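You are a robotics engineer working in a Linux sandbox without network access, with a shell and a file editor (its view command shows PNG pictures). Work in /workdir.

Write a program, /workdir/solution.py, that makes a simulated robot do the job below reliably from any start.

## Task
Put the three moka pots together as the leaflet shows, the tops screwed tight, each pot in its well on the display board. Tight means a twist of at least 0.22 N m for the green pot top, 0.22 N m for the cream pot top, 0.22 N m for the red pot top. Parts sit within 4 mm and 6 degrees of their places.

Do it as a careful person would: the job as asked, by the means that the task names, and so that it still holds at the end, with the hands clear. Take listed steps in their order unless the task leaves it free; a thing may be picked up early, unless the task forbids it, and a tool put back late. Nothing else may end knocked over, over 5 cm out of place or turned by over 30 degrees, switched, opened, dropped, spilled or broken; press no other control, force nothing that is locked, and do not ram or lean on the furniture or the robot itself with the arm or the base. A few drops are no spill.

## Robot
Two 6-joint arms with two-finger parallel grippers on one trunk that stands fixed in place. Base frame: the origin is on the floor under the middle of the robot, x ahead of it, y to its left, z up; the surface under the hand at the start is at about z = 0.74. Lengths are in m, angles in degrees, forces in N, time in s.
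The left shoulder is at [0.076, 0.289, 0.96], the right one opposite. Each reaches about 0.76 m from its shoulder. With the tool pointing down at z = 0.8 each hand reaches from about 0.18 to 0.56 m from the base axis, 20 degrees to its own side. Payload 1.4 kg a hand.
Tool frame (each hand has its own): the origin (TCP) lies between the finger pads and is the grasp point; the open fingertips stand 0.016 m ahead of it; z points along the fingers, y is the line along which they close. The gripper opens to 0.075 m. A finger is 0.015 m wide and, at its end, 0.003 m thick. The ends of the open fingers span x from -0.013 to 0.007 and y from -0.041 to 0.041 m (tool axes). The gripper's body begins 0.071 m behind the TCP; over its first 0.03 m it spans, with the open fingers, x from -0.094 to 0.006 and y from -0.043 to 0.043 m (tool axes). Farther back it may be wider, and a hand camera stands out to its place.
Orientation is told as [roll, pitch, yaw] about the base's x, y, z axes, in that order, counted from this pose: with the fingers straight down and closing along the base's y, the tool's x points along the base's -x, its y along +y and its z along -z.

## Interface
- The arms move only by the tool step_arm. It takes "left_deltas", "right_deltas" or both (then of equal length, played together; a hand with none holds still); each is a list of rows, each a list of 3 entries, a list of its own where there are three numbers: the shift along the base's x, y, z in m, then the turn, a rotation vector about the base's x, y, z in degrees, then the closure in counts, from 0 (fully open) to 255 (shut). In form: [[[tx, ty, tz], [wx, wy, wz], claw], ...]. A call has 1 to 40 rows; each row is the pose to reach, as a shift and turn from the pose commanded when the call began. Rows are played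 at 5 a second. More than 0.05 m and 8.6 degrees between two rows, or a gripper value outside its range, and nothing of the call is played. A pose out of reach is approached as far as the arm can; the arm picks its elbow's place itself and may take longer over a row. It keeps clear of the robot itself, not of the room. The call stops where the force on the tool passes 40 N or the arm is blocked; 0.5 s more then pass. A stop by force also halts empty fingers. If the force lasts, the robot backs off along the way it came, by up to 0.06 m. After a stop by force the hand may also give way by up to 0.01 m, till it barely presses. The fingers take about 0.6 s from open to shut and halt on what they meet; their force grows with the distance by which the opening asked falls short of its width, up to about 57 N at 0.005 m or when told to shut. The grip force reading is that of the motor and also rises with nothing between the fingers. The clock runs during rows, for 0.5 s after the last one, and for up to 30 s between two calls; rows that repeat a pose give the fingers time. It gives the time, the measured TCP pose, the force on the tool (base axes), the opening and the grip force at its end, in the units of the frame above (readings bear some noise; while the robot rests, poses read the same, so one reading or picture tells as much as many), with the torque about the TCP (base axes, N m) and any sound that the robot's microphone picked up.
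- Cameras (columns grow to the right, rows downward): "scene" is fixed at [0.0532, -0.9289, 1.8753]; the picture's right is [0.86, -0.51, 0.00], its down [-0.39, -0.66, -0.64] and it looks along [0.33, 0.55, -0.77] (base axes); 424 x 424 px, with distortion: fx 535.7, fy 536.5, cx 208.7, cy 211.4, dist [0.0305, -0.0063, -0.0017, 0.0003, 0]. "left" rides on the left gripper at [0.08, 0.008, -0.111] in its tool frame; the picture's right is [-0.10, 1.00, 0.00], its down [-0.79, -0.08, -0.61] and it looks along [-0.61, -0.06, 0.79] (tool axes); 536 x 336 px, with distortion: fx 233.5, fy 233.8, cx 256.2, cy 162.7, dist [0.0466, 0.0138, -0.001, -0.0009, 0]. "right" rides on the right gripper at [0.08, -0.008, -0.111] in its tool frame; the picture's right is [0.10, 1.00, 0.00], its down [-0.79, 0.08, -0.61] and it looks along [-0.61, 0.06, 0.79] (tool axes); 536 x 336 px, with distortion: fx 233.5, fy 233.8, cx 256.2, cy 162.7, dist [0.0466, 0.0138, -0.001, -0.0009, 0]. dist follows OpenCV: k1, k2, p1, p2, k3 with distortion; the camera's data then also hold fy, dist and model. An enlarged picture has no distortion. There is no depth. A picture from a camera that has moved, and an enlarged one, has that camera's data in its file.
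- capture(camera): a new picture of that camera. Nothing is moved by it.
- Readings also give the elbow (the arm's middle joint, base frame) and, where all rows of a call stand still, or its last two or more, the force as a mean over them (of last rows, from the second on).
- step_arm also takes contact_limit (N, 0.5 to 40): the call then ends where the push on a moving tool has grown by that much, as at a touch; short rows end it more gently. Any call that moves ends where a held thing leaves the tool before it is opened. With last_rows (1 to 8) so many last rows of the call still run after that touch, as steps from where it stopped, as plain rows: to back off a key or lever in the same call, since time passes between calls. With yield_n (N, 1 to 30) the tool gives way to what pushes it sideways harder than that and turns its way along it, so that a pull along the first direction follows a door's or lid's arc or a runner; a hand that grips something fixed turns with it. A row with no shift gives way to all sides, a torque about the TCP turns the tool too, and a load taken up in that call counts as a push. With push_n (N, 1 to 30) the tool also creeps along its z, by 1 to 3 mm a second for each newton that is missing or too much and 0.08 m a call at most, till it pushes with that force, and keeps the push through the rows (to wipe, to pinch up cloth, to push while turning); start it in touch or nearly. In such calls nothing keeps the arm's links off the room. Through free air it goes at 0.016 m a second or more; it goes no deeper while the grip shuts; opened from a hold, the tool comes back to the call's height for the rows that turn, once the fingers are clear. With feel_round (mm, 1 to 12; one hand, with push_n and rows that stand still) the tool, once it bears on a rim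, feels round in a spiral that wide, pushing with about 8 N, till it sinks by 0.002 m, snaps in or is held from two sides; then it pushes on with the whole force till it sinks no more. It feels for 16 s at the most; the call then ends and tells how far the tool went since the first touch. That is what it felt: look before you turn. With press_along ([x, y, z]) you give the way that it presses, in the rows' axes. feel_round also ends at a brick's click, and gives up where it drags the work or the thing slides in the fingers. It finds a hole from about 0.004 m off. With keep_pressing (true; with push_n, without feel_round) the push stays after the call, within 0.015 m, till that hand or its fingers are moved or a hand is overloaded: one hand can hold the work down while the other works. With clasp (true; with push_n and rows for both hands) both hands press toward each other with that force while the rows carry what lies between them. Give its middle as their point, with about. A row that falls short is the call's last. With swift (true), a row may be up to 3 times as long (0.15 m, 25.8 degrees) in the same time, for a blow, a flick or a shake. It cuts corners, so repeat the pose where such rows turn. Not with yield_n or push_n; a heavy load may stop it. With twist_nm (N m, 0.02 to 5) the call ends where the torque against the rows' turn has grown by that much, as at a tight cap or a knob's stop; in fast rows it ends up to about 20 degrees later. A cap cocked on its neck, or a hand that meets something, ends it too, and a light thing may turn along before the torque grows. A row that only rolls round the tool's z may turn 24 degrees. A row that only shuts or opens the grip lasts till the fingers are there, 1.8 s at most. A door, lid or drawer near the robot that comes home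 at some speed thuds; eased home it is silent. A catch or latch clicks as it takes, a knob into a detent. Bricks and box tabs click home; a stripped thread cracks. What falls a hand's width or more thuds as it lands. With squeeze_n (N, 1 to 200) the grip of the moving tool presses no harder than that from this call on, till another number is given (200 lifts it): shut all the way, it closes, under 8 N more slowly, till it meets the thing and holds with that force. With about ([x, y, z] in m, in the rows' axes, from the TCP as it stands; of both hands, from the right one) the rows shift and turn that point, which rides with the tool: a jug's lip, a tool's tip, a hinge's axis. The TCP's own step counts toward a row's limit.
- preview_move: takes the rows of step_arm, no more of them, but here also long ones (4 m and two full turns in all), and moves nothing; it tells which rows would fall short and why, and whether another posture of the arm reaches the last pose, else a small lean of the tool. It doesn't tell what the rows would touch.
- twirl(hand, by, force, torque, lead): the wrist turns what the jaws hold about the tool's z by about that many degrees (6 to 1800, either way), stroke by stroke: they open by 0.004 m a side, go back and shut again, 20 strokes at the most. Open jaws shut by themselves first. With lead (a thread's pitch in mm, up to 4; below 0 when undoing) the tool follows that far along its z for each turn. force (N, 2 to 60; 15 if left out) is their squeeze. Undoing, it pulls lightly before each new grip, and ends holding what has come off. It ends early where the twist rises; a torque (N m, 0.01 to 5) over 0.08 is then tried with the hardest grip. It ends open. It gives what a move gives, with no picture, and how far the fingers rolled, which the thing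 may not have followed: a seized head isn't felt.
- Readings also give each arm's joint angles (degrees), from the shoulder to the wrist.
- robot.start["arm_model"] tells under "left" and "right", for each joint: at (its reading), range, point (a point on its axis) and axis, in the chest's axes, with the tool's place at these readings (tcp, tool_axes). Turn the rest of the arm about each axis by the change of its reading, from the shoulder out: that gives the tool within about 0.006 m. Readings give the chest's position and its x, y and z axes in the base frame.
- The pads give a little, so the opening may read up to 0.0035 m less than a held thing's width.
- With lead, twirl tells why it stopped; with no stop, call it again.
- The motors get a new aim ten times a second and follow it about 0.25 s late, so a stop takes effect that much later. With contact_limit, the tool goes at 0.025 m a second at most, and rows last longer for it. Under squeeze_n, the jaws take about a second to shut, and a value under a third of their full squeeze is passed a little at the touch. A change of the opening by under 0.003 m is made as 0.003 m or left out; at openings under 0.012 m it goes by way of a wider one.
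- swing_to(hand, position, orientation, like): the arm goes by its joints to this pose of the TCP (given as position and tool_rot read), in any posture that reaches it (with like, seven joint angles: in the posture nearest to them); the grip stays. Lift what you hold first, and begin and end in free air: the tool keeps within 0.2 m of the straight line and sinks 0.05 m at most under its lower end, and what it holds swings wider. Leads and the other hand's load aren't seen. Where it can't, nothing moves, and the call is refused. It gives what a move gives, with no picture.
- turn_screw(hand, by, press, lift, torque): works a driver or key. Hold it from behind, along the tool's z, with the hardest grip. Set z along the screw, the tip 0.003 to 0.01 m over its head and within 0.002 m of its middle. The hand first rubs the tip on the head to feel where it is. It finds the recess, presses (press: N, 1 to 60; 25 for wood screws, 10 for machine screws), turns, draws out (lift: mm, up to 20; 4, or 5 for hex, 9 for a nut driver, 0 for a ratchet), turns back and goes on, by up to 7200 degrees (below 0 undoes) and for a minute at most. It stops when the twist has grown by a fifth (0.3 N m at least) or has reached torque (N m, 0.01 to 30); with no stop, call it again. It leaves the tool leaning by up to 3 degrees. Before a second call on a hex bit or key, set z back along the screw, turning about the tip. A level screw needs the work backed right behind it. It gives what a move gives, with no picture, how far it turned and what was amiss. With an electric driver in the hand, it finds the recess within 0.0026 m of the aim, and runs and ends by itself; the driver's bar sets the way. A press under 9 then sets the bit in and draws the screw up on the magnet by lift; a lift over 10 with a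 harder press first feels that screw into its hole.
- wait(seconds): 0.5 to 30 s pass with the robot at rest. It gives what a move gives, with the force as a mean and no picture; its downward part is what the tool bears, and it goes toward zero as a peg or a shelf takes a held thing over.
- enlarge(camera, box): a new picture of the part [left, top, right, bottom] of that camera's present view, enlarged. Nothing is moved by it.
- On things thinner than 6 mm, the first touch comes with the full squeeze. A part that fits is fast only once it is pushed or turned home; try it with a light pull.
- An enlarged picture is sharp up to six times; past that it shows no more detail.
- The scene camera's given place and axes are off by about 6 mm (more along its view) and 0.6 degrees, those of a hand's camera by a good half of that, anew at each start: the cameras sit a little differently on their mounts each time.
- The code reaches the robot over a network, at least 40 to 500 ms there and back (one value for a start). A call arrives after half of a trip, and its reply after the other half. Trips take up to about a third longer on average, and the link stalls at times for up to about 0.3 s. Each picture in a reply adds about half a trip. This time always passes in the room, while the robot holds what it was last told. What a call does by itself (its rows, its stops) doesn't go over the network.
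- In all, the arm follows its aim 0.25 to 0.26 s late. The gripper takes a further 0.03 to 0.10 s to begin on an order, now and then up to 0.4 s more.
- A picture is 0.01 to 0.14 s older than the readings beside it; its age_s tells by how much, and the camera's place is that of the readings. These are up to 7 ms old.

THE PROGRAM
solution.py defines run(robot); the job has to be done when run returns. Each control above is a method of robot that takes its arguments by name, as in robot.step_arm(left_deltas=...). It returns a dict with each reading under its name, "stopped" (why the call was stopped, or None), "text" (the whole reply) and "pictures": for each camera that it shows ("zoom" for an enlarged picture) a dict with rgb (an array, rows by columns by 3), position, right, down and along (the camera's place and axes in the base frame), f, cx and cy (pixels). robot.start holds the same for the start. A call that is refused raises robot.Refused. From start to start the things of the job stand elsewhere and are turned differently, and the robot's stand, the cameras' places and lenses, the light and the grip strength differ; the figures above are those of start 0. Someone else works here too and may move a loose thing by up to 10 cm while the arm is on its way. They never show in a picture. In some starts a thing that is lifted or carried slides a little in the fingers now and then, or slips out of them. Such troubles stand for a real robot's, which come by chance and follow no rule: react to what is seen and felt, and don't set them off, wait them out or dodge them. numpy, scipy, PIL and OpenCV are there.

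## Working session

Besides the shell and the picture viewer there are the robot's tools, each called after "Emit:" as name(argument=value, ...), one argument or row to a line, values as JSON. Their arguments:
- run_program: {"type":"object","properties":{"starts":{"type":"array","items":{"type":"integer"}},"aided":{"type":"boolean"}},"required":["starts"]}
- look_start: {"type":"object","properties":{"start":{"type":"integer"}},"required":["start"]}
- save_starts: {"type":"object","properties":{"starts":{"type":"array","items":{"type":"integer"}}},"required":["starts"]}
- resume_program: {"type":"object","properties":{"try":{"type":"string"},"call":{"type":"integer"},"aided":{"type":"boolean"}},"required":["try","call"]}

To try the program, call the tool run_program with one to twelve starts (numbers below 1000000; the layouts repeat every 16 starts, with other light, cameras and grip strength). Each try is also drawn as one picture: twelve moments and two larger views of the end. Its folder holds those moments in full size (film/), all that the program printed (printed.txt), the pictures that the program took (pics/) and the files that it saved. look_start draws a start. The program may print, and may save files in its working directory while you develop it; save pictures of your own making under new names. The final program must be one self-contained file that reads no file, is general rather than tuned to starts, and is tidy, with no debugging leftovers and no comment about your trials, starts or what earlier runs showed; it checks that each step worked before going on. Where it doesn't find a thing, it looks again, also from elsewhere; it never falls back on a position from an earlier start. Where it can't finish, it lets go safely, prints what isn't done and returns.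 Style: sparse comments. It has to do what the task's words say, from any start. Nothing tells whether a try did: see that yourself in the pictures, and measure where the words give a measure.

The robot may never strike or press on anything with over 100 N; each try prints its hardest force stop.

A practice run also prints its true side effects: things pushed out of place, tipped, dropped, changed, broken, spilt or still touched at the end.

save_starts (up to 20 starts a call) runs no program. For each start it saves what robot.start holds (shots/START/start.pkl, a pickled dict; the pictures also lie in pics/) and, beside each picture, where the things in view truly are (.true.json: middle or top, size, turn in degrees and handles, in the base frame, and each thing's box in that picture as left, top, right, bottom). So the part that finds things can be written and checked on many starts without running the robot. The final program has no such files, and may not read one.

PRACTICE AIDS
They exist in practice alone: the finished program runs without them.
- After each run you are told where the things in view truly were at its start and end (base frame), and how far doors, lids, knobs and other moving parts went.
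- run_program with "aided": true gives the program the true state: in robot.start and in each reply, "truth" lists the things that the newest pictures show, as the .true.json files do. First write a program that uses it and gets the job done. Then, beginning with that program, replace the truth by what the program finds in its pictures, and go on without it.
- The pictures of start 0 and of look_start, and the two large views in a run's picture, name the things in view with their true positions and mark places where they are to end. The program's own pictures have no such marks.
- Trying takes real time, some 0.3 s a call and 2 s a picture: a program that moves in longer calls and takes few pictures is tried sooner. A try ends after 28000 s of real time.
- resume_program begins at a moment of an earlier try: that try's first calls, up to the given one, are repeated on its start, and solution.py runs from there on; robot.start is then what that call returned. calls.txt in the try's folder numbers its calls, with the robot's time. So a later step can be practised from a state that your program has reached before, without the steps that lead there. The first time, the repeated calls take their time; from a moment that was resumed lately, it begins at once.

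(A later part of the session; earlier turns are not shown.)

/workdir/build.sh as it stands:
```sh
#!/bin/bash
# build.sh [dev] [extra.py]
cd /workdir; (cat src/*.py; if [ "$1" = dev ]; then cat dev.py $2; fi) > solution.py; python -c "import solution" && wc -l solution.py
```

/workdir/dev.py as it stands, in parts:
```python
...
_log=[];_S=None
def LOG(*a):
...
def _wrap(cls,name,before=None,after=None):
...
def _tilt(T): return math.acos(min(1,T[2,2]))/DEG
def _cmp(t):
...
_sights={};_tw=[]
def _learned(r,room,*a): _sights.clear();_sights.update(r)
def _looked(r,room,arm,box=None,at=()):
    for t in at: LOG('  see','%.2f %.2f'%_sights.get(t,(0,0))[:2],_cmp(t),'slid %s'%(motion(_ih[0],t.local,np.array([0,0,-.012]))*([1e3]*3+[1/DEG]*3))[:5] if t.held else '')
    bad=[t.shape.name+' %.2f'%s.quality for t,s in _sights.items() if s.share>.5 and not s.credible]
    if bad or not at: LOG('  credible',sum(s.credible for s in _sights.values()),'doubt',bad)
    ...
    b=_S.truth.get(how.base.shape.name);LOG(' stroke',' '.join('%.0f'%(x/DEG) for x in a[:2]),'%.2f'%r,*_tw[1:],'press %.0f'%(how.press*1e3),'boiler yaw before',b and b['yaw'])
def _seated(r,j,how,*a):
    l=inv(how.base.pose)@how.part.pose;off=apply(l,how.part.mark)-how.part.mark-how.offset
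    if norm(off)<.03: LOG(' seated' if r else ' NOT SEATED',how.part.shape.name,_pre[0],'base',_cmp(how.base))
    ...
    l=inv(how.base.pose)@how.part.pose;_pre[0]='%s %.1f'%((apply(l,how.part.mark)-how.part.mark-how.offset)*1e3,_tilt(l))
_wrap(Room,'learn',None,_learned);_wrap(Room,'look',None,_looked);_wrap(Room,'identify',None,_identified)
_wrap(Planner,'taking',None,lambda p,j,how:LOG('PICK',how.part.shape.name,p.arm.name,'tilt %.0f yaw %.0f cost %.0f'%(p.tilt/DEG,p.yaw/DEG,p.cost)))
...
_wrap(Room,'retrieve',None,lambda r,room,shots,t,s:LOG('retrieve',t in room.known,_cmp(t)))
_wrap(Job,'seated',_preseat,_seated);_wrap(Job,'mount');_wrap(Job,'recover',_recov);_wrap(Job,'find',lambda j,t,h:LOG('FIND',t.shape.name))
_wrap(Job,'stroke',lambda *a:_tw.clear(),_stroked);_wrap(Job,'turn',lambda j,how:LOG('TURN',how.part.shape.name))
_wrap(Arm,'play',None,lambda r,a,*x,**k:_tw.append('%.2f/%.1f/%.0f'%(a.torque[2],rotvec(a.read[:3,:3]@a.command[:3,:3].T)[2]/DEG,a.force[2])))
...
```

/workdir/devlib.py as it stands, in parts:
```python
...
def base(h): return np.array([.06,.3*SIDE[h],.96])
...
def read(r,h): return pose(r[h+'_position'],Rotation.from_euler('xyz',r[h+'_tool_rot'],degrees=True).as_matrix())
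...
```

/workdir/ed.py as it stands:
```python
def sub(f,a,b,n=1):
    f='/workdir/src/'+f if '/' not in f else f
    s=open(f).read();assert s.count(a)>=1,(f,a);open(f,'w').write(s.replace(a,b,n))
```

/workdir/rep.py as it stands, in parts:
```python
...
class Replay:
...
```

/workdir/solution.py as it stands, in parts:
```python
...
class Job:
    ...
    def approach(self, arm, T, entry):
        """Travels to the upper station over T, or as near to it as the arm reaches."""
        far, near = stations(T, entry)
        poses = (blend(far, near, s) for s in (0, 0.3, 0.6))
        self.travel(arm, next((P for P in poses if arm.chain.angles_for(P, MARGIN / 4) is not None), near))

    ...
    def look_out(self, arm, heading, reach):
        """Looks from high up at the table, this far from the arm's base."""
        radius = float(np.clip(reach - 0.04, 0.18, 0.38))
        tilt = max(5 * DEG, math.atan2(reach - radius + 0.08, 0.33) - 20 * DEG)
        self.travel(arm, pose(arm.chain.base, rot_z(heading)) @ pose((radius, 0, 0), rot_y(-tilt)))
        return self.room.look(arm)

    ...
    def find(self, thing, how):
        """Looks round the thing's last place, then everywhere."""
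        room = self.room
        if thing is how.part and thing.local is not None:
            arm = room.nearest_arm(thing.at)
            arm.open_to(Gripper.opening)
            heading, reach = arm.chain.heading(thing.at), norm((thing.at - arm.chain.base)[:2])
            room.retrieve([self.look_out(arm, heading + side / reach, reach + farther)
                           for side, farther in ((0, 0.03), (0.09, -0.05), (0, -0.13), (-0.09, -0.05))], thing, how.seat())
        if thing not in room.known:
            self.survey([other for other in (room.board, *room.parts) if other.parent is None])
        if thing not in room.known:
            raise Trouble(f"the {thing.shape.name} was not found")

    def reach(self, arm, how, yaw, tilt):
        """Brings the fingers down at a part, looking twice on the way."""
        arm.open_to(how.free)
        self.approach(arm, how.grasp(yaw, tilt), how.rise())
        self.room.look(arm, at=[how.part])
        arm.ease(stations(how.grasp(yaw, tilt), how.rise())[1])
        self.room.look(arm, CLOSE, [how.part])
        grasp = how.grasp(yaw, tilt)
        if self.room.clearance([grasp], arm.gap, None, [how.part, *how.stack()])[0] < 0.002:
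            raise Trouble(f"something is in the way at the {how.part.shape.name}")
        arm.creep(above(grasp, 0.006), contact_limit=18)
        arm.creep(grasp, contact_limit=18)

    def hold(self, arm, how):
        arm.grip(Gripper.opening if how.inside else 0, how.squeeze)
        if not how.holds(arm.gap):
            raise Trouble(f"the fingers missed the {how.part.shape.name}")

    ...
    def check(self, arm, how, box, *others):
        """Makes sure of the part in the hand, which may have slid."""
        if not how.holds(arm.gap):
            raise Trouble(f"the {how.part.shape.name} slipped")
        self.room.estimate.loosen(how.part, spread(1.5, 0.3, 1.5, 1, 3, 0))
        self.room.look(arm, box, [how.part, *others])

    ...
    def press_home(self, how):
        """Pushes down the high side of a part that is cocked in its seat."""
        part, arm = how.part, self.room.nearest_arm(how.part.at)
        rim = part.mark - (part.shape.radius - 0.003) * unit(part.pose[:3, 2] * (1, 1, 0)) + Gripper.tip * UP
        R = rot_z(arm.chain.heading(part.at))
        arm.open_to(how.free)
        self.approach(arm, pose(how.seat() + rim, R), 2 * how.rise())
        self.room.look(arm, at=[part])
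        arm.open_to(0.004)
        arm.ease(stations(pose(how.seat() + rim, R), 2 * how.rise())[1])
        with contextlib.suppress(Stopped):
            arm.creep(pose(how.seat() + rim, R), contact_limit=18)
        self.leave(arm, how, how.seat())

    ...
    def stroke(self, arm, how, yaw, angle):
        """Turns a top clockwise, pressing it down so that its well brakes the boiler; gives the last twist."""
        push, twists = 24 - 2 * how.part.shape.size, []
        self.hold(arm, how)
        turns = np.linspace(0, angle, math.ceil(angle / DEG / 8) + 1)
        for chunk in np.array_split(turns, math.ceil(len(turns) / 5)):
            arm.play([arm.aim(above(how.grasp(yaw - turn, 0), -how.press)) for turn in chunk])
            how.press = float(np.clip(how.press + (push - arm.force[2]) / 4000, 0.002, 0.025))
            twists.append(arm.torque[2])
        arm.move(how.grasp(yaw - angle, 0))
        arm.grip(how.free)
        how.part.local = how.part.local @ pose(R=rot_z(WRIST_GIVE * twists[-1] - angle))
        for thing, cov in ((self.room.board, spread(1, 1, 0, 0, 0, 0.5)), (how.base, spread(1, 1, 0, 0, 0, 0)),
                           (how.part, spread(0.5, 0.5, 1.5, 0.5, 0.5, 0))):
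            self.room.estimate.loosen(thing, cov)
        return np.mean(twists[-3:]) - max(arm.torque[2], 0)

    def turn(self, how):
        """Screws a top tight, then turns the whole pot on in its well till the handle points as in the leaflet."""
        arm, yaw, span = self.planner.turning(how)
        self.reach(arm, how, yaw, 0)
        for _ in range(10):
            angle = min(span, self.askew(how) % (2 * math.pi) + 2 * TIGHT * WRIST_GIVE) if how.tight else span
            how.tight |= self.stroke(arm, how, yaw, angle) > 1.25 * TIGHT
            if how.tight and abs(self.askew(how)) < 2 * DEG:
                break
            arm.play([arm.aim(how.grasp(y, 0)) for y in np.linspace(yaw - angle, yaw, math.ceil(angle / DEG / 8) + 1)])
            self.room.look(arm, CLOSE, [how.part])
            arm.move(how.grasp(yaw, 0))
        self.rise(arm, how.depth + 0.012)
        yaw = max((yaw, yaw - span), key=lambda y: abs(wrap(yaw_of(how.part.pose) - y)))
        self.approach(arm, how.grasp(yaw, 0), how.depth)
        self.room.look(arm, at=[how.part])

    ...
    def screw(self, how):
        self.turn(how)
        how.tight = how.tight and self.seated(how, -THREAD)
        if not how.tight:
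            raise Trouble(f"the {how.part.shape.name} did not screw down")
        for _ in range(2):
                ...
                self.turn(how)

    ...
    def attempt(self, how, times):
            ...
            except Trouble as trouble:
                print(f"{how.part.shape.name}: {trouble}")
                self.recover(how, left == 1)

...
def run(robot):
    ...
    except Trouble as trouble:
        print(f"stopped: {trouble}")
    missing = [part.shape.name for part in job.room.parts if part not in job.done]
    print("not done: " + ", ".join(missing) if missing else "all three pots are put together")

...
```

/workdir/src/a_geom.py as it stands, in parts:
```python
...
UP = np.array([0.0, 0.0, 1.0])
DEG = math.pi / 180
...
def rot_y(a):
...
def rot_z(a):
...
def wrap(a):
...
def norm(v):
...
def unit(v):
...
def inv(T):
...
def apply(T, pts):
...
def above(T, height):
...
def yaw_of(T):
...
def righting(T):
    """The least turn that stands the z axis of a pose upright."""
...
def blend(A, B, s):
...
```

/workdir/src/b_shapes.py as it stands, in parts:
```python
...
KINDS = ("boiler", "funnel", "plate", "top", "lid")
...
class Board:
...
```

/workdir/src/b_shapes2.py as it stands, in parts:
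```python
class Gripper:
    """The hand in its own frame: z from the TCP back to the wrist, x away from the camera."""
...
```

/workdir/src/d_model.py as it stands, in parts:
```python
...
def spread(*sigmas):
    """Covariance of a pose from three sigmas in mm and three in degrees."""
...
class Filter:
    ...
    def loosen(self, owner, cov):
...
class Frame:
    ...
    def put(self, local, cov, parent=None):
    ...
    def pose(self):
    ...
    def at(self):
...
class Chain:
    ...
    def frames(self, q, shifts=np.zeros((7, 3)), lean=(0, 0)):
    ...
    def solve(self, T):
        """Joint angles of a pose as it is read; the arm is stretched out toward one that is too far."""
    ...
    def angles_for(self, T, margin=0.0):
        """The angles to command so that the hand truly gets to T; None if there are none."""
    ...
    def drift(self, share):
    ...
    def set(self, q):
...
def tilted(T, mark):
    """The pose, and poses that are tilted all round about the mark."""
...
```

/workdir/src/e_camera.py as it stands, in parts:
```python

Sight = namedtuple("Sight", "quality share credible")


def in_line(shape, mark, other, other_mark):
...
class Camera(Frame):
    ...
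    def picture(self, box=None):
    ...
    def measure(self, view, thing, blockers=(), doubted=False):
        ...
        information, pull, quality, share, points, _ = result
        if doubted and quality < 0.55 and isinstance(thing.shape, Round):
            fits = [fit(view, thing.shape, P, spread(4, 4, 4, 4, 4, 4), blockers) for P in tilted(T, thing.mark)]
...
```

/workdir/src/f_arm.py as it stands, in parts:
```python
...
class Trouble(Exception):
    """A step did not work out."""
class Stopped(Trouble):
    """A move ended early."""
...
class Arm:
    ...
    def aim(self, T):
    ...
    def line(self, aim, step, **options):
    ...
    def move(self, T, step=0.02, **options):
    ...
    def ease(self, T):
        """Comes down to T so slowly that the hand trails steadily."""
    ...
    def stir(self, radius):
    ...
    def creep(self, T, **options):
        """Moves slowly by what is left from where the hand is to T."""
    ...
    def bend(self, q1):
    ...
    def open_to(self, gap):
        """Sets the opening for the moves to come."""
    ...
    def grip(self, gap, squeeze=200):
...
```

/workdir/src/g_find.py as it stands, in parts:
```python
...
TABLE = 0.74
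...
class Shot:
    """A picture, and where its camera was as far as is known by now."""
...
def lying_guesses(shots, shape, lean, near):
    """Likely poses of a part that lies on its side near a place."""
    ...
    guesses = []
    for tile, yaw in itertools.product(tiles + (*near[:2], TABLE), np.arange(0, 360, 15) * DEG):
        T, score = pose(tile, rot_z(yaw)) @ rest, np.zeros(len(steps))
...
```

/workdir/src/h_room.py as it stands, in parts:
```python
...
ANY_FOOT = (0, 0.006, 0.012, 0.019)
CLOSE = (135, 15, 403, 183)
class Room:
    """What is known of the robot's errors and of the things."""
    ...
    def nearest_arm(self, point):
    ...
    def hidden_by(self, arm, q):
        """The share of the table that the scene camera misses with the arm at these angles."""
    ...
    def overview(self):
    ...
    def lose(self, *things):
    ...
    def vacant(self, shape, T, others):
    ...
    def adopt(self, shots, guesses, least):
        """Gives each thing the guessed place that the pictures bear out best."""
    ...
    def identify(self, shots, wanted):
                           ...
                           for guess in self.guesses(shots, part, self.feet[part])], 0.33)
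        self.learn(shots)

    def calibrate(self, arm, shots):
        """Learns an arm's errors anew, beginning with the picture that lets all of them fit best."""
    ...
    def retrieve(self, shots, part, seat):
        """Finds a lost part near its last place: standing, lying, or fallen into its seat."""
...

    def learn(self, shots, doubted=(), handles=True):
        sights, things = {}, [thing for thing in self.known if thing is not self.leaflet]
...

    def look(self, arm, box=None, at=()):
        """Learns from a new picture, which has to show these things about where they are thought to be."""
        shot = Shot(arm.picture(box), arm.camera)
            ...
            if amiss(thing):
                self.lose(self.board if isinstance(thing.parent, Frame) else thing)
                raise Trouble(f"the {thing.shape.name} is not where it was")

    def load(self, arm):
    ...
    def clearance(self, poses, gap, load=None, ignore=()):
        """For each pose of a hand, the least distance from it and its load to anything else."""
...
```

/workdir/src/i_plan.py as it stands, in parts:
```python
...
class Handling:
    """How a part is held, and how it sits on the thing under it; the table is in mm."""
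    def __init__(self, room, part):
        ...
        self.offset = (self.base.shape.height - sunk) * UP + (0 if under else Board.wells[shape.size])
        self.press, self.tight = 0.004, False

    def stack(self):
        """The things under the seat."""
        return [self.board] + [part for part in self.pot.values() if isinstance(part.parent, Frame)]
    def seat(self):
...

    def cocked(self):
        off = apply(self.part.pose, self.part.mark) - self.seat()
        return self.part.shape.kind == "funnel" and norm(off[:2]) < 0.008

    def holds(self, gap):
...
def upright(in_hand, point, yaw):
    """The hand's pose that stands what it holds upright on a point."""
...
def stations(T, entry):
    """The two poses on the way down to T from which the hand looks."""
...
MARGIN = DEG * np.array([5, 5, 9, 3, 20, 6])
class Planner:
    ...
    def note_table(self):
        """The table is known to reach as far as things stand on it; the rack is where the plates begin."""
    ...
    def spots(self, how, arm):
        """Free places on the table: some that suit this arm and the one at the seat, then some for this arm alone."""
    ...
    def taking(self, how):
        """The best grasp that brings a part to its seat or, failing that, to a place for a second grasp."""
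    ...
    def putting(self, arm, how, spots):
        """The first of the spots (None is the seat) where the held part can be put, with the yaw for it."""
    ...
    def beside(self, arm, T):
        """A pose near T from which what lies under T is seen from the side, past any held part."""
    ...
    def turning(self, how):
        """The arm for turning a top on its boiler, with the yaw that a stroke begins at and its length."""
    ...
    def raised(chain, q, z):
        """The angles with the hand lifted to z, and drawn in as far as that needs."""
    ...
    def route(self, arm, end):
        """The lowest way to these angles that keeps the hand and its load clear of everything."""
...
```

View /workdir/tmp/a.png

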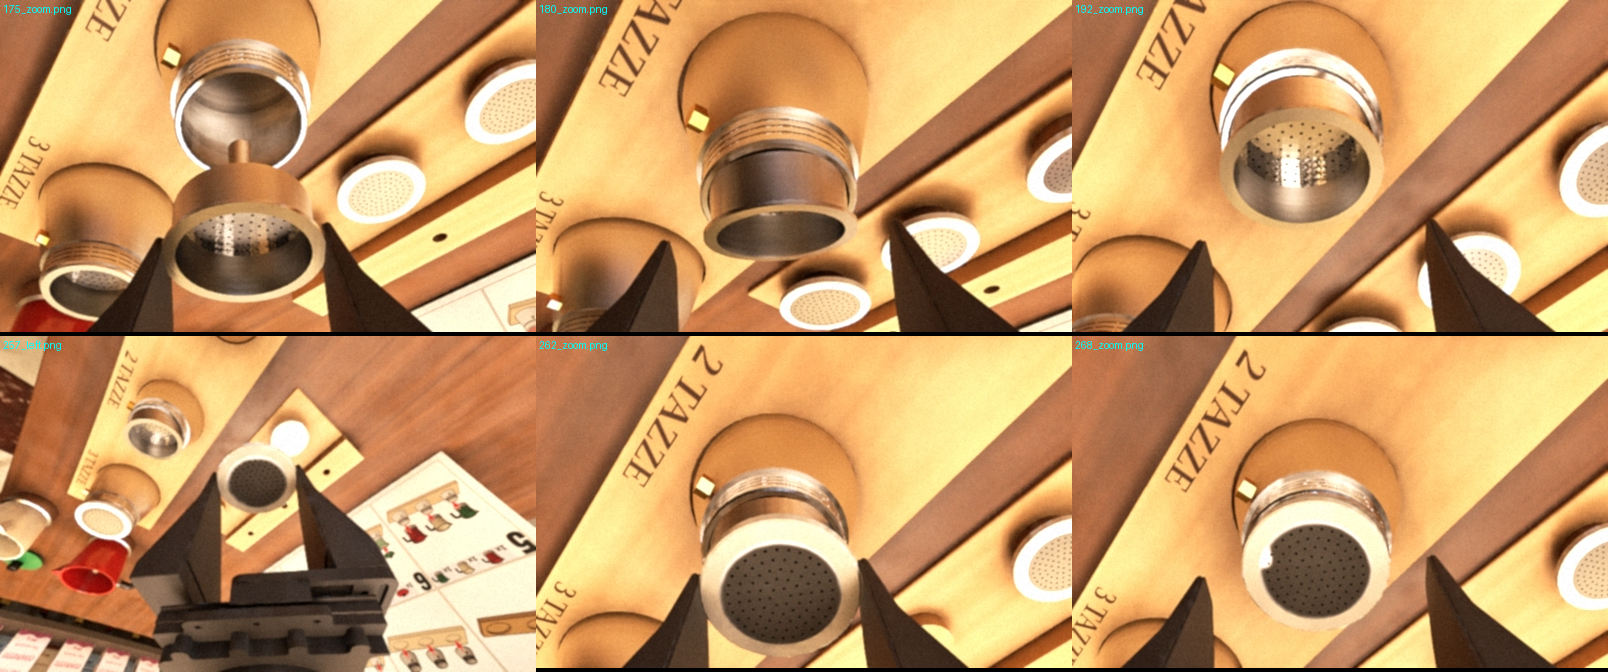

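```bash
cd /workdir && cp -r src tmp/src_bak1 && cat > src/j_job.py <<'E'


# ---------------------------------------------------------------- the job

TIGHT = 0.22
TRIES = 3
LOOKOUTS = ((20, 0.22), (10, 0.5), (-25, 0.5), (-55, 0.3), (-25, 0.22))


def folded(arm, swing=50):
    return DEG * np.array([swing * arm.side, -15, 25, -10, 0, 0])


class Job:
    def __init__(self, robot):
        self.room = Room(robot)
        self.planner = Planner(self.room)
        self.steps = [Handling(self.room, pot[kind]) for kind in KINDS for pot in self.room.pots[::-1]]
        self.out = None

    def park(self, arm, swing=50):
        for stop in self.planner.route(arm, folded(arm, swing)):
            arm.bend(stop)
        if self.out is arm:
            self.out = None

    def travel(self, arm, T):
        if self.out not in (None, arm):
            self.park(self.out)
        self.out = arm
        arm.chain.drift(0.03)
        for stop in self.planner.route(arm, arm.chain.solve(arm.aim(T))):
            arm.bend(stop)

    def approach(self, arm, T, entry):
        """Travels to the upper station over T, or as near to it as the arm reaches."""
        far, near = stations(T, entry)
        poses = (blend(far, near, s) for s in (0, 0.3, 0.6))
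        self.travel(arm, next((P for P in poses if arm.chain.angles_for(P, MARGIN / 4) is not None), near))

    def rise(self, arm, height):
        q = self.planner.raised(arm.chain, arm.chain.solve(arm.command), arm.pose[2, 3] + height)
        arm.line(arm.chain.frames(q)[6], 0.008)

    def look_out(self, arm, heading, reach):
        """Looks from high up at the table, this far from the arm's base."""
        radius = float(np.clip(reach - 0.04, 0.18, 0.38))
        tilt = max(5 * DEG, math.atan2(reach - radius + 0.08, 0.33) - 20 * DEG)
        self.travel(arm, pose(arm.chain.base, rot_z(heading)) @ pose((radius, 0, 0), rot_y(-tilt)))
        return Shot(arm.picture(), arm.camera)

    def look_round(self, point):
        arm = self.room.nearest_arm(point)
        arm.open_to(Gripper.opening)
        heading, reach = arm.chain.heading(point), norm((point - arm.chain.base)[:2])
        return [self.look_out(arm, heading + side / reach, reach + farther)
                for side, farther in ((0, 0.03), (0.09, -0.05), (0, -0.13), (-0.09, -0.05))]

    def survey(self):
        """Finds all that stands loose, with the scene camera and both hands' cameras."""
        room = self.room
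        loose = [thing for thing in room.things if thing.parent is None]
        for arm in sorted(room.arms, key=lambda arm: arm is not self.out):
            self.park(arm, min((50, 80, 110, 135), key=lambda s: room.hidden_by(arm, folded(arm, s)) + 4e-5 * s))
            arm.open_to(Gripper.opening)
        shots = [room.overview()]
        room.identify(shots, [thing for thing in loose if thing not in room.known])
        for arm in room.arms:
            some = [self.look_out(arm, swing * arm.side * DEG, reach) for swing, reach in LOOKOUTS]
            room.calibrate(arm, some)
            shots += some
        room.identify(shots, loose)
        room.identify(shots, [thing for thing in loose if thing not in room.known])

    def find(self, how):
        """Looks for a missing part round its last place, then everywhere."""
        room, part = self.room, how.part
        if room.board in room.known and part not in room.known and part.local is not None:
            room.retrieve(self.look_round(part.at), part, how.seat())
        for thing in (room.board, part):
            if thing not in room.known:
                self.survey()
            if thing not in room.known:
                raise Trouble(f"the {thing.shape.name} was not found")

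    def reach(self, arm, how, yaw, tilt):
        """Brings the fingers down at a part, looking twice on the way."""
        arm.open_to(how.free)
        self.approach(arm, how.grasp(yaw, tilt), how.rise())
        self.room.look(arm, at=[how.part])
        arm.ease(stations(how.grasp(yaw, tilt), how.rise())[1])
        self.room.look(arm, CLOSE, [how.part])
        grasp = how.grasp(yaw, tilt)
        if self.room.clearance([grasp], arm.gap, None, [how.part, *how.stack()])[0] < 0.002:
            raise Trouble(f"something is in the way at the {how.part.shape.name}")
        arm.creep(above(grasp, 0.006), contact_limit=18)
        arm.creep(grasp, contact_limit=18)

    def hold(self, arm, how):
        arm.grip(Gripper.opening if how.inside else 0, how.squeeze)
        if not how.holds(arm.gap):
            raise Trouble(f"the fingers missed the {how.part.shape.name}")

    def pick(self, how):
        _, arm, yaw, tilt = self.planner.taking(how)
        self.reach(arm, how, yaw, tilt)
        self.hold(arm, how)
        how.part.put(inv(arm.pose) @ how.part.pose, spread(1.5, 1.5, 1, 2, 3, 2), arm.chain)
        heights = np.arange(0.02, 0.09, 0.01)
        clear = self.room.clearance([above(arm.pose, h) for h in heights], arm.gap, self.room.load(arm))
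        self.rise(arm, heights[np.argmax(clear > 0.004)])

    def check(self, arm, how, box, *others):
        """Makes sure of the part in the hand, which may have slid."""
        if not how.holds(arm.gap):
            raise Trouble(f"the {how.part.shape.name} slipped")
        self.room.estimate.loosen(how.part, spread(1.5, 0.3, 1.5, 1, 3, 0))
        self.room.look(arm, box, [how.part, *others])

    def place(self, arm, how):
        """Puts the held part into its seat or, if that is out of reach, on a free spot."""
        part = how.part
        spot, yaw = self.planner.putting(arm, how, [None, *self.planner.spots(how, arm)])
        entry, short = (how.entry, how.short) if spot is None else (0, -0.0005)

        def goal():
            return how.seat() if spot is None else spot

        def hand(height=0.0):
            return upright(part.local, goal() + height * UP, yaw)

        if spot is None:
            self.travel(arm, self.planner.beside(arm, stations(hand(), entry)[0]))
            self.check(arm, how, None, how.board, how.stack()[-1])
        self.approach(arm, hand(), entry)
        self.check(arm, how, None)
        for _ in range(3):
            arm.ease(stations(hand(), entry)[1])
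            self.check(arm, how, CLOSE)
            arm.creep(hand(entry + 0.003))
            arm.creep(hand(short))
            if part.at[2] - goal()[2] > how.stuck:
                arm.stir(0.004)
            if part.at[2] - goal()[2] < how.stuck:
                break
        arm.grip(how.free)
        self.leave(arm, how, goal())

    def leave(self, arm, how, place):
        """Draws back from a part and looks at it, in doubt from another side too."""
        room, part = self.room, how.part
        part.put(pose(place, rot_z(yaw_of(part.pose))), spread(2, 2, 2.5, 3, 3, 0))
        room.estimate.loosen(how.pot["boiler"], spread(1, 1, 0, 0, 0, 0))
        self.rise(arm, how.depth + 0.012)
        if abs(arm.gap - how.free) > 0.01:
            arm.grip(how.free)
        if room.look(arm, CLOSE, [part]) < SURE or not how.sits():
            self.rise(arm, 0.04)
            self.travel(arm, self.planner.beside(arm, arm.pose))
            room.estimate.loosen(part, spread(2, 2, 2, 1, 1, 0))
            room.look(arm, at=[part])

    def press_home(self, how):
        """Pushes down the high side of a part that is cocked in its seat."""
        part, arm = how.part, self.room.nearest_arm(how.part.at)

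        def fingers(T):
            high = part.mark + (part.shape.radius - 0.003) * unit(part.pose[2, :3] * (1, 1, 0))
            return pose(apply(T, high) + Gripper.tip * UP, rot_z(arm.chain.heading(part.at)))

        arm.open_to(how.free)
        self.approach(arm, fingers(part.pose), 0)
        self.room.look(arm, at=[part])
        arm.open_to(0.004)
        arm.ease(stations(fingers(part.pose), 0)[1])
        with contextlib.suppress(Stopped):
            for T in (part.pose, pose(how.seat(), righting(part.pose) @ part.pose[:3, :3])):
                arm.creep(fingers(T), contact_limit=18)
        self.rise(arm, 0.02)
        self.leave(arm, how, how.seat())

    def stroke(self, arm, how, yaw, angle):
        """Turns a top clockwise, pressing it down so that its well brakes the boiler; gives the last twist."""
        push, twists = 24 - 2 * how.part.shape.size, []
        self.hold(arm, how)
        turns = np.linspace(0, angle, math.ceil(angle / DEG / 8) + 1)
        for chunk in np.array_split(turns, math.ceil(len(turns) / 5)):
            arm.play([arm.aim(above(how.grasp(yaw - turn, 0), -how.press)) for turn in chunk])
            how.press = float(np.clip(how.press + (push - arm.force[2]) / 4000, 0.002, 0.025))
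            twists.append(arm.torque[2])
        arm.move(how.grasp(yaw - angle, 0))
        arm.grip(how.free)
        how.part.local = how.part.local @ pose(R=rot_z(-angle))
        for thing, cov in ((how.board, spread(1, 1, 0, 0, 0, 0.5)), (how.base, spread(1, 1, 0, 0, 0, 0)),
                           (how.part, spread(0.5, 0.5, 1.5, 0.5, 0.5, 0))):
            self.room.estimate.loosen(thing, cov)
        return np.mean(twists[-3:]) - max(arm.torque[2], 0)

    def turn(self, how, tight):
        """Screws a top tight, then turns the whole pot on in its well till the handle points as in the leaflet."""
        arm, yaw, span = self.planner.turning(how)
        self.reach(arm, how, yaw, 0)
        play = 2 * DEG
        for _ in range(math.ceil(10 * math.pi / span)):
            angle = min(span, (how.askew() + play) % (2 * math.pi)) if tight else span
            tight |= self.stroke(arm, how, yaw, angle) > 1.25 * TIGHT
            if tight and abs(how.askew() + play) < 1.5 * DEG:
                break
            back = np.linspace(yaw - angle, yaw, math.ceil(angle / DEG / 8) + 1)
            arm.play([arm.aim(how.grasp(y, 0)) for y in back])
            self.room.look(arm, CLOSE, [how.part])
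            arm.move(how.grasp(yaw, 0))
        self.rise(arm, how.depth + 0.012)
        yaw = max((yaw, yaw - span), key=lambda y: abs(wrap(yaw_of(how.part.pose) - y)))
        self.approach(arm, how.grasp(yaw, 0), how.depth)
        self.room.look(arm, at=[how.part])
        if not (tight and how.sits(screwed=True)):
            how.part.put(how.part.pose, spread(2, 2, 2, 2, 2, 0))
            raise Trouble(f"the {how.part.shape.name} did not screw down")
        how.settle(screwed=True)

    def screw(self, how):
        self.turn(how, tight=False)
        for _ in range(2):
            if abs(how.askew()) > 4 * DEG:
                self.turn(how, tight=True)

    def mount(self, how):
        for count in range(6):
            self.find(how)
            if how.sits():
                how.settle()
                if how.inside:
                    self.screw(how)
                return
            if how.cocked() and count < 2:
                self.press_home(how)
                continue
            if not how.part.held:
                self.pick(how)
            self.place(self.out, how)
        raise Trouble(f"the {how.part.shape.name} did not go into its place")

    def set_down(self, arm, how):
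        """Lowers what the hand holds by touch, on to a free spot if there is a way to one."""
        part = how.part
        with contextlib.suppress(Trouble):
            spot, yaw = self.planner.putting(arm, how, self.planner.spots(how, arm))
            self.travel(arm, upright(part.local, spot + 0.04 * UP, yaw))
        with contextlib.suppress(Trouble):
            arm.move(above(arm.pose, TABLE - 0.002 - part.at[2]), 0.004, contact_limit=14)
        arm.grip(how.free)
        part.put(part.pose, spread(3, 3, 3, 3, 3, 0))

    def recover(self, how):
        """Gets the hand clear; it keeps its part only where the step can go on with it."""
        room, arm, part = self.room, self.out, how.part
        if part.held and not how.holds(arm.gap):
            room.lose(part.put(pose((*part.at[:2], TABLE)), spread(50, 50, 0, 0, 0, 0)))
        elif part.held and not (how.failures % TRIES and part in room.known and self.due(how)):
            self.rise(arm, how.entry)
            self.set_down(arm, how)
        if not part.held:
            arm.grip(how.free)
        self.rise(arm, how.entry if part.held else how.depth + 0.02)

    def due(self, how):
        """Whether all that goes under a part is in its place."""
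        earlier = self.steps[:self.steps.index(how)]
        return how.board in self.room.known and all(step.done() for step in earlier if step.pot is how.pot)

    def assemble(self):
        """Takes the steps in their order; one that keeps failing waits for the others of its kind."""
        while True:
            firsts = [next((step for step in self.steps if step.pot is pot and not step.done()), None)
                      for pot in self.room.pots[::-1]]
            firsts = [how for how in firsts if how and how.failures < 2 * TRIES]
            if not firsts:
                return
            how = min(firsts, key=lambda how: (KINDS.index(how.part.shape.kind), how.failures // TRIES))
            how.mounted = False
            try:
                self.mount(how)
                how.mounted = True
            except Trouble as trouble:
                print(f"{how.part.shape.name}: {trouble}")
                how.failures += 1
                if self.out:
                    with contextlib.suppress(Stopped):
                        self.recover(how)

    def inspect(self):
        """Looks once more at the uppermost part of each pot."""
        for how in self.steps:
            if how.done() and how.part is how.stack()[-1]:
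                arm = self.room.nearest_arm(how.part.at)
                arm.open_to(Gripper.opening)
                self.look_out(arm, arm.chain.heading(how.part.at), norm((how.part.at - arm.chain.base)[:2]))
                self.room.look(arm, at=[how.board, how.part])

    def work(self):
        self.survey()
        self.planner.note_table()
        self.assemble()
        with contextlib.suppress(Trouble):
            self.inspect()
        self.assemble()

    def withdraw(self):
        for how in self.steps:
            if how.part.held:
                self.set_down(self.out, how)
                self.rise(self.out, how.depth + 0.02)
        if self.out:
            self.park(self.out)


def run(robot):
    job = Job(robot)
    for stage in (job.work, job.withdraw):
        try:
            stage()
        except (Trouble, robot.Refused) as trouble:
            print(f"stopped: {trouble}")
    missing = [how.part.shape.name for how in job.steps if not how.done()]
    print("not done: " + ", ".join(missing) if missing else "all three pots are put together")
E
cat > tmp/e.py <<'E'
from ed import sub
sub('i_plan.py','''        self.press, self.tight = 0.004, False
''','''        self.thread = 0.006 * self.inside
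        self.press, self.mounted, self.failures = 0.004, False, 0

    def done(self):
        return self.mounted and self.part.parent is self.base
''')
sub('i_plan.py','''        """The things under the seat."""''','''        """The board and the parts of this pot that are in their seats."""''')
sub('i_plan.py','''    def cocked(self):
        off = apply(self.part.pose, self.part.mark) - self.seat()
        return self.part.shape.kind == "funnel" and norm(off[:2]) < 0.008
''','''    def misfit(self, screwed=False):
        """How far the part's rim is from its place, and the height along the thread that this is counted from."""
        off = apply(inv(self.base.pose) @ self.part.pose, self.part.mark) - self.part.mark - self.offset
        height = -self.thread if screwed else float(np.clip(off[2], -self.thread, 0))
        return off - height * UP, height

    def sits(self, screwed=False):
        off, level = self.misfit(screwed)[0], self.part.pose[:3, 2] @ self.base.pose[:3, 2]
        return not self.part.held and norm(off[:2]) < 0.0032 and abs(off[2]) < 0.0025 and level > math.cos(4.5 * DEG)

    def settle(self, screwed=False):
        """From now on the part rides on its base."""
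        off, height = self.misfit(screwed)
        turn = rot_z(yaw_of(inv(self.base.pose) @ self.part.pose))
        self.part.put(pose(self.offset + (*off[:2], height), turn), spread(0.6, 0.6, 0.3, 0.5, 0.5, 0), self.base)

    def cocked(self):
        return self.part.shape.kind == "funnel" and not self.part.held and norm(self.misfit()[0][:2]) < 0.008

    def askew(self):
        return wrap(yaw_of(self.part.pose) - yaw_of(self.board.pose))
''')
sub('e_camera.py','''Sight = namedtuple("Sight", "quality share credible")
''','''Sight = namedtuple("Sight", "quality share credible")
SURE = 0.55
''')
sub('e_camera.py','quality < 0.55','quality < SURE')
sub('h_room.py','''        """Learns from a new picture, which has to show these things about where they are thought to be."""''',
'''        """Learns from a new picture, which has to show these things; gives the poorest quality of their fits."""''')
sub('h_room.py','''                self.lose(self.board if isinstance(thing.parent, Frame) else thing)
                raise Trouble(f"the {thing.shape.name} is not where it was")
''','''                self.lose(thing if thing.held else thing.put(thing.pose, spread(5, 5, 0, 0, 0, 0)))
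                raise Trouble(f"the {thing.shape.name} is not where it was")
        return min(sights[thing].quality if thing in sights else 0.0 for thing in at)
''')
E
PYTHONPATH=. python tmp/e.py
```

```text
(no output)
```

```bash
cd /workdir && cat > tmp/e.py <<'E'
from ed import sub
import re
f='/workdir/src/j_job.py';s=open(f).read()
a=s.index('    def set_down(');b=s.index('def run(robot)')
s=s[:a]+'''    def set_down(self, arm, how):
        """Lowers what the hand holds by touch, on to a free spot if there is a way to one."""
        part = how.part
        with contextlib.suppress(Trouble):
            spot, yaw = self.planner.putting(arm, how, self.planner.spots(how, arm))
            self.travel(arm, upright(part.local, spot + 0.04 * UP, yaw))
        with contextlib.suppress(Trouble):
            arm.move(above(arm.pose, TABLE - 0.002 - part.at[2]), 0.004, contact_limit=14)
        arm.grip(how.free)
        part.put(part.pose, spread(3, 3, 3, 3, 3, 0))
        self.rise(arm, how.depth + 0.02)

    def recover(self, arm, how):
        part = how.part
        with contextlib.suppress(Trouble):
            if not part.held:
                arm.grip(how.free)
            self.rise(arm, 0.02 + (0 if part.held else how.depth))
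        if part.held and not how.holds(arm.gap):
            self.room.lose(part.put(pose((*part.at[:2], TABLE)), spread(50, 50, 0, 0, 0, 0)))

    def next_step(self):
        """The steps come in the leaflet's order; one that keeps failing waits for the others of its kind."""
        firsts = [next((how for how in self.steps if how.pot is pot and not how.done()), None)
                  for pot in self.room.pots[::-1]]
        return min((how for how in firsts if how and how.failures < 2 * TRIES), default=None,
                   key=lambda how: (KINDS.index(how.part.shape.kind), how.failures // TRIES))

    def work(self):
        self.survey()
        self.planner.note_table()
        while how := self.next_step():
            try:
                how.mounted = False
                self.unload(how if {how.part, how.board} <= set(self.room.known) else None)
                self.mount(how)
                how.mounted = True
            except Trouble as trouble:
                print(f"{how.part.shape.name}: {trouble}")
                how.failures += 1
                if self.out:
                    self.recover(self.out, how)

    def unload(self, but=None):
        for how in self.steps:
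            if how.part.held and how is not but:
                self.set_down(self.out, how)

    def withdraw(self):
        self.unload()
        if self.out:
            self.park(self.out)


'''+s[b:]
s=s.replace("            how.part.put(how.part.pose, spread(2, 2, 2, 2, 2, 0))\n","").replace("4e-5 * s))\n            arm.open_to(Gripper.opening)\n","4e-5 * s))\n")
s=re.sub(r'look\(arm, at=(\[.*?\])\)',r'look(arm, \1)',s);s=re.sub(r'look\(arm, (CLOSE|box), (\[.*?\])\)',r'look(arm, \2, \1)',s)
open(f,'w').write(s)
sub('h_room.py','def look(self, arm, box=None, at=()):','def look(self, arm, at, box=None):')
sub('h_room.py','min(sights[thing].quality if thing in sights else 0.0 for thing in at)','min(sights[thing].quality * sights[thing].credible if thing in sights else 0.0 for thing in at)')
f='/workdir/src/h_room.py';s=open(f).read()
a=s.index('        self.learn(shots)\n        self.feet[part]');b=s.index('    def learn(')
s=s[:a]+'''        sight = self.learn(shots).get(self.board)
        if sight and sight.share > 0.5 and not sight.credible:
            return self.lose(self.board)
        self.feet[part] = ANY_FOOT
        guesses = self.guesses(shots, part, ANY_FOOT)
        guesses += [(part, above(T, part.shape.neck * norm(T[:2, 2])), spread(2, 2, 2.5, 4, 4, 0))
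                    for T in tilted(pose(seat), part.mark)]
        guesses = [guess for guess in guesses if norm(guess[1][:2, 3] - part.at[:2]) < 0.2]
        self.adopt(shots, guesses, 0.5)
        if part not in self.known:
            for lean, foot in itertools.product(part.shape.leans, (0, Board.height)):
                lying = lying_guesses(shots, part.shape, lean, (*part.at[:2], TABLE + foot))
                guesses += [(part, T, spread(4, 4, 3, 6, 6, 6)) for T in lying if self.vacant(part.shape, T, self.known)][:8]
            self.adopt(shots, guesses, 0.3)
        self.learn(shots)

'''+s[b:]
open(f,'w').write(s)
sub('g_find.py','tiles + (*near[:2], TABLE)','tiles + near')
f='/workdir/dev.py'
sub(f,'def _looked(r,room,arm,box=None,at=()):','def _looked(r,room,arm,at,box=None):')
sub(f,"for t in at: LOG(","for t in at: t is room.board and _sights.get(t,(0,))[0]>.5 or LOG(")
s=open(f).read();a=s.index('def _seated');b=s.index("_wrap(Room,'learn'")
s=s[:a]+'''def _sits(r,how,*a,**k):
    off=how.misfit(*a,**k)[0]
    if norm(off)<.03 and not how.part.held: LOG(' seated' if r else ' NOT SEATED',how.part.shape.name,off*1e3,'%.1f'%_tilt(inv(how.base.pose)@how.part.pose),'base',_cmp(how.base))
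_rc={};_limit=[4,10]
def _recov(j,arm,how):
    LOG('RECOVER');_rc[how.part]=_rc.get(how.part,0)+1
    if _rc[how.part]>=_limit[0]: how.failures=99
    if sum(_rc.values())>_limit[1]: raise RuntimeError('dev abort')
'''+s[b:]
s=s.replace("_wrap(Job,'seated',_preseat,_seated)","_wrap(Handling,'sits',None,_sits)").replace("_wrap(Job,'find',lambda j,t,h:LOG('FIND',t.shape.name))","_wrap(Job,'look_round',lambda j,p:LOG('FIND',p*1e3));_wrap(Job,'set_down',lambda *a:LOG('EVENT set down'))")
s=s.replace("lambda j,how:LOG('TURN'","lambda j,how,**k:LOG('TURN'").replace("def _learned(r,room,*a):","def _learned(r,room,*a,**k):")
open(f,'w').write(s)
E
PYTHONPATH=. python tmp/e.py; cat > x_drop.py <<'E'

# dev only: lets parts fall on purpose, to practise the recovery
DROP={'funnel'};UPTO='funnel'
_limit[:]=3,12
_dropped=set();_place=Job.place;_next=Job.next_step
def _dropping(j,arm,how):
    if how.part.shape.kind in DROP and how not in _dropped:
        _dropped.add(how);rng=np.random.default_rng(int(abs(arm.pose[0,3])*1e6))
        d=(how.seat()-how.part.at)*(1,1,0);s=rng.uniform(0,1);T=pose(d*s*max(0,1-.09/norm(d)))@arm.pose
        T=above(T,max(0,.785-how.part.at[2]))
        with contextlib.suppress(Trouble): j.travel(arm,T)
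        LOG('EVENT DROP',how.part.shape.name,how.part.at*1e3)
        arm.grip(how.free);arm.grip(Gripper.opening if how.inside else 0)
        raise Stopped('let fall on purpose')
    return _place(j,arm,how)
Job.place=_dropping
def _nx(j):
    how=_next(j)
    return how if how and KINDS.index(how.part.shape.kind)<=KINDS.index(UPTO) else None
Job.next_step=_nx
E
cat > tmp/d.py <<'E'
import sys;sys.path.insert(0,'/workdir')
from rep import *
import off
exec(open('/workdir/dev.py').read(),off.__dict__)
R=Replay(sys.argv[1],int(sys.argv[2]))
try: off.run(R)
except End: pass
print('\n'.join(l[:170] for l in off._log[-int(sys.argv[3]):]))
E
cp tmp/d.py t14.py; ./build.sh dev x_drop.py; (cd tmp; time python ../t14.py 023_start57 100 25)
```

```text
1856 solution.py
#336 p92 t560   see 0.60 0.92 cream top [ 247.3 -232.8  740.3] tilt 0.0 yaw 13 | err [-3.   6.7  0.3] tilt 0 yaw 13 
#339 p93 t564   see 0.80 0.85 cream top [ 247.3 -232.9  740.3] tilt 0.0 yaw 13 | err [-3.   6.6  0.3] tilt 0 yaw 13 
#340 p93 t566   creep miss [ 2.3  1.8 -0.2] r lag [ 0.9  2.1 -0.1] -0.3 F [-1.3  0.7  2.1] Tz -0.04 gap 29.6
#341 p93 t567   creep miss [-0.8 -0.3 -1. ] r lag [ 0.1  1.8 -1.1] -0.5 F [-0.5  1.2  2.5] Tz -0.02 gap 29.6
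#342 p93 t573   hold 0.1 r lag [-0.1  1.3 -1.2] -0.3 F [ 0.  -0.6  4. ] Tz -0.01 gap 44.2
#343 p93 t574  put None yaw 145
#347 p94 t582   see 0.55 0.65 cream top [ 244.8   93.4  880.5] tilt 0.2 yaw 138 | err [-5.3  6.7 -0.5] tilt 0 yaw 138 slid [-0.5 -0.3  0.4  0.3  0.1]
#347 p94 t582   see 0.72 0.59 medium plate [ 246.9   93.   810.2] tilt 0.3 | err [-5.1  7.   0.2] tilt 0 yaw -60 
#349 p95 t583   see 0.57 0.65 cream top [ 244.6   92.   878.7] tilt 0.4 yaw 138 | err [-5.6  6.3 -0.3] tilt 1 yaw 138 slid [-0.6 -0.4  0.5  0.3  0.1]
#352 p96 t587   see 0.71 0.52 cream top [ 246.2   92.5  829.2] tilt 0.2 yaw 138 | err [-5.   6.8 -0.8] tilt 0 yaw 138 slid [-0.4 -0.3 -0.1  0.2  0.2]
#353 p96 t589   creep miss [-0.5  0.   1. ] r lag [-2.  -0.3  1.1] -0.3 F [ 0.1  0.5  0.3] Tz -0.02 gap 44.2
#354 p96 t590   creep miss [ 1.6  0.5  1.4] r lag [-0.4  0.1  2.5] -0.3 F [ 0.4  4.   4.5] Tz -0.03 gap 44.5
#357 p97 t593   see 0.72 0.83 cream top [ 246.8   93.6  808.3] tilt 0.2 yaw 138 | err [-5.4  6.9  0.3] tilt 0 yaw 138 
#357 p97 t593  seated cream top [ 0.  -0.4  0.8] 0.3 base medium boiler [ 246.8   93.6  751.6] tilt 0.1 yaw -57 | err [-5.2  6.6 -0.4] tilt 0 yaw 130
#357 p97 t593  seated cream top [ 0.  -0.4  0.8] 0.3 base medium boiler [ 246.8   93.6  751.6] tilt 0.1 yaw -57 | err [-5.2  6.6 -0.4] tilt 0 yaw 130
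#357 p97 t593 TURN cream top
#361 p98 t604   see 0.59 0.94 cream top [ 246.9   93.5  807.6] tilt 0.1 yaw 139 | err [-5.3  6.9 -0.4] tilt 0 yaw 138 
#364 p99 t607   see 0.74 0.86 cream top [ 246.9   93.4  807.6] tilt 0.1 yaw 139 | err [-5.3  6.7 -0.4] tilt 0 yaw 138 
#365 p99 t610   creep miss [-0.6 -0.  -0.6] l lag [-1.2 -0.8  0.4] 0.2 F [ 0.2 -0.4  2.2] Tz 0.02 gap 29.2
#366 p99 t611   creep miss [ 0.2  0.4  0.5] l lag [-1.  -0.4  0.9] 0.3 F [ 0.2 -1.1  1.4] Tz -0.02 gap 29.2
#367 p99 t617   hold 0.8 l lag [-0.8 -0.6  0.2] 0.1 F [-0.3 -1.   2.2] Tz -0.02 gap 44.9
#375 p99 t629  stroke 52 200 0.01 0.05/1.9/11 0.05/3.4/16 0.10/-3.0/21 0.12/-2.0/18 0.03/-0.5/20 0.05/0.8/20 0.08/0.5/-2 0.06/0.2/-0 press 11 boiler yaw before 128.0
#377 p100 t635   see 0.73 0.66 cream top [ 246.2   94.   807.3] tilt 0.2 yaw -61 | err [-4.7  7.3  0.3] tilt 0 yaw -62 
#379 p100 t642   hold 1.8 l lag [ 0.3  0.3 -0.5] -0.1 F [ 1.   0.4  0.2] Tz 0.00 gap 45.9
#387 p100 t654  stroke 52 200 0.01 0.06/2.1/25 0.05/3.6/21 0.11/-3.0/20 0.09/-2.1/23 0.10/-0.8/23 0.06/0.7/22 0.05/0.4/-4 0.07/0.3/-2 press 10 boiler yaw before 128.0
real	2m16.216s
user	3m2.134s
sys	0m1.515s
```

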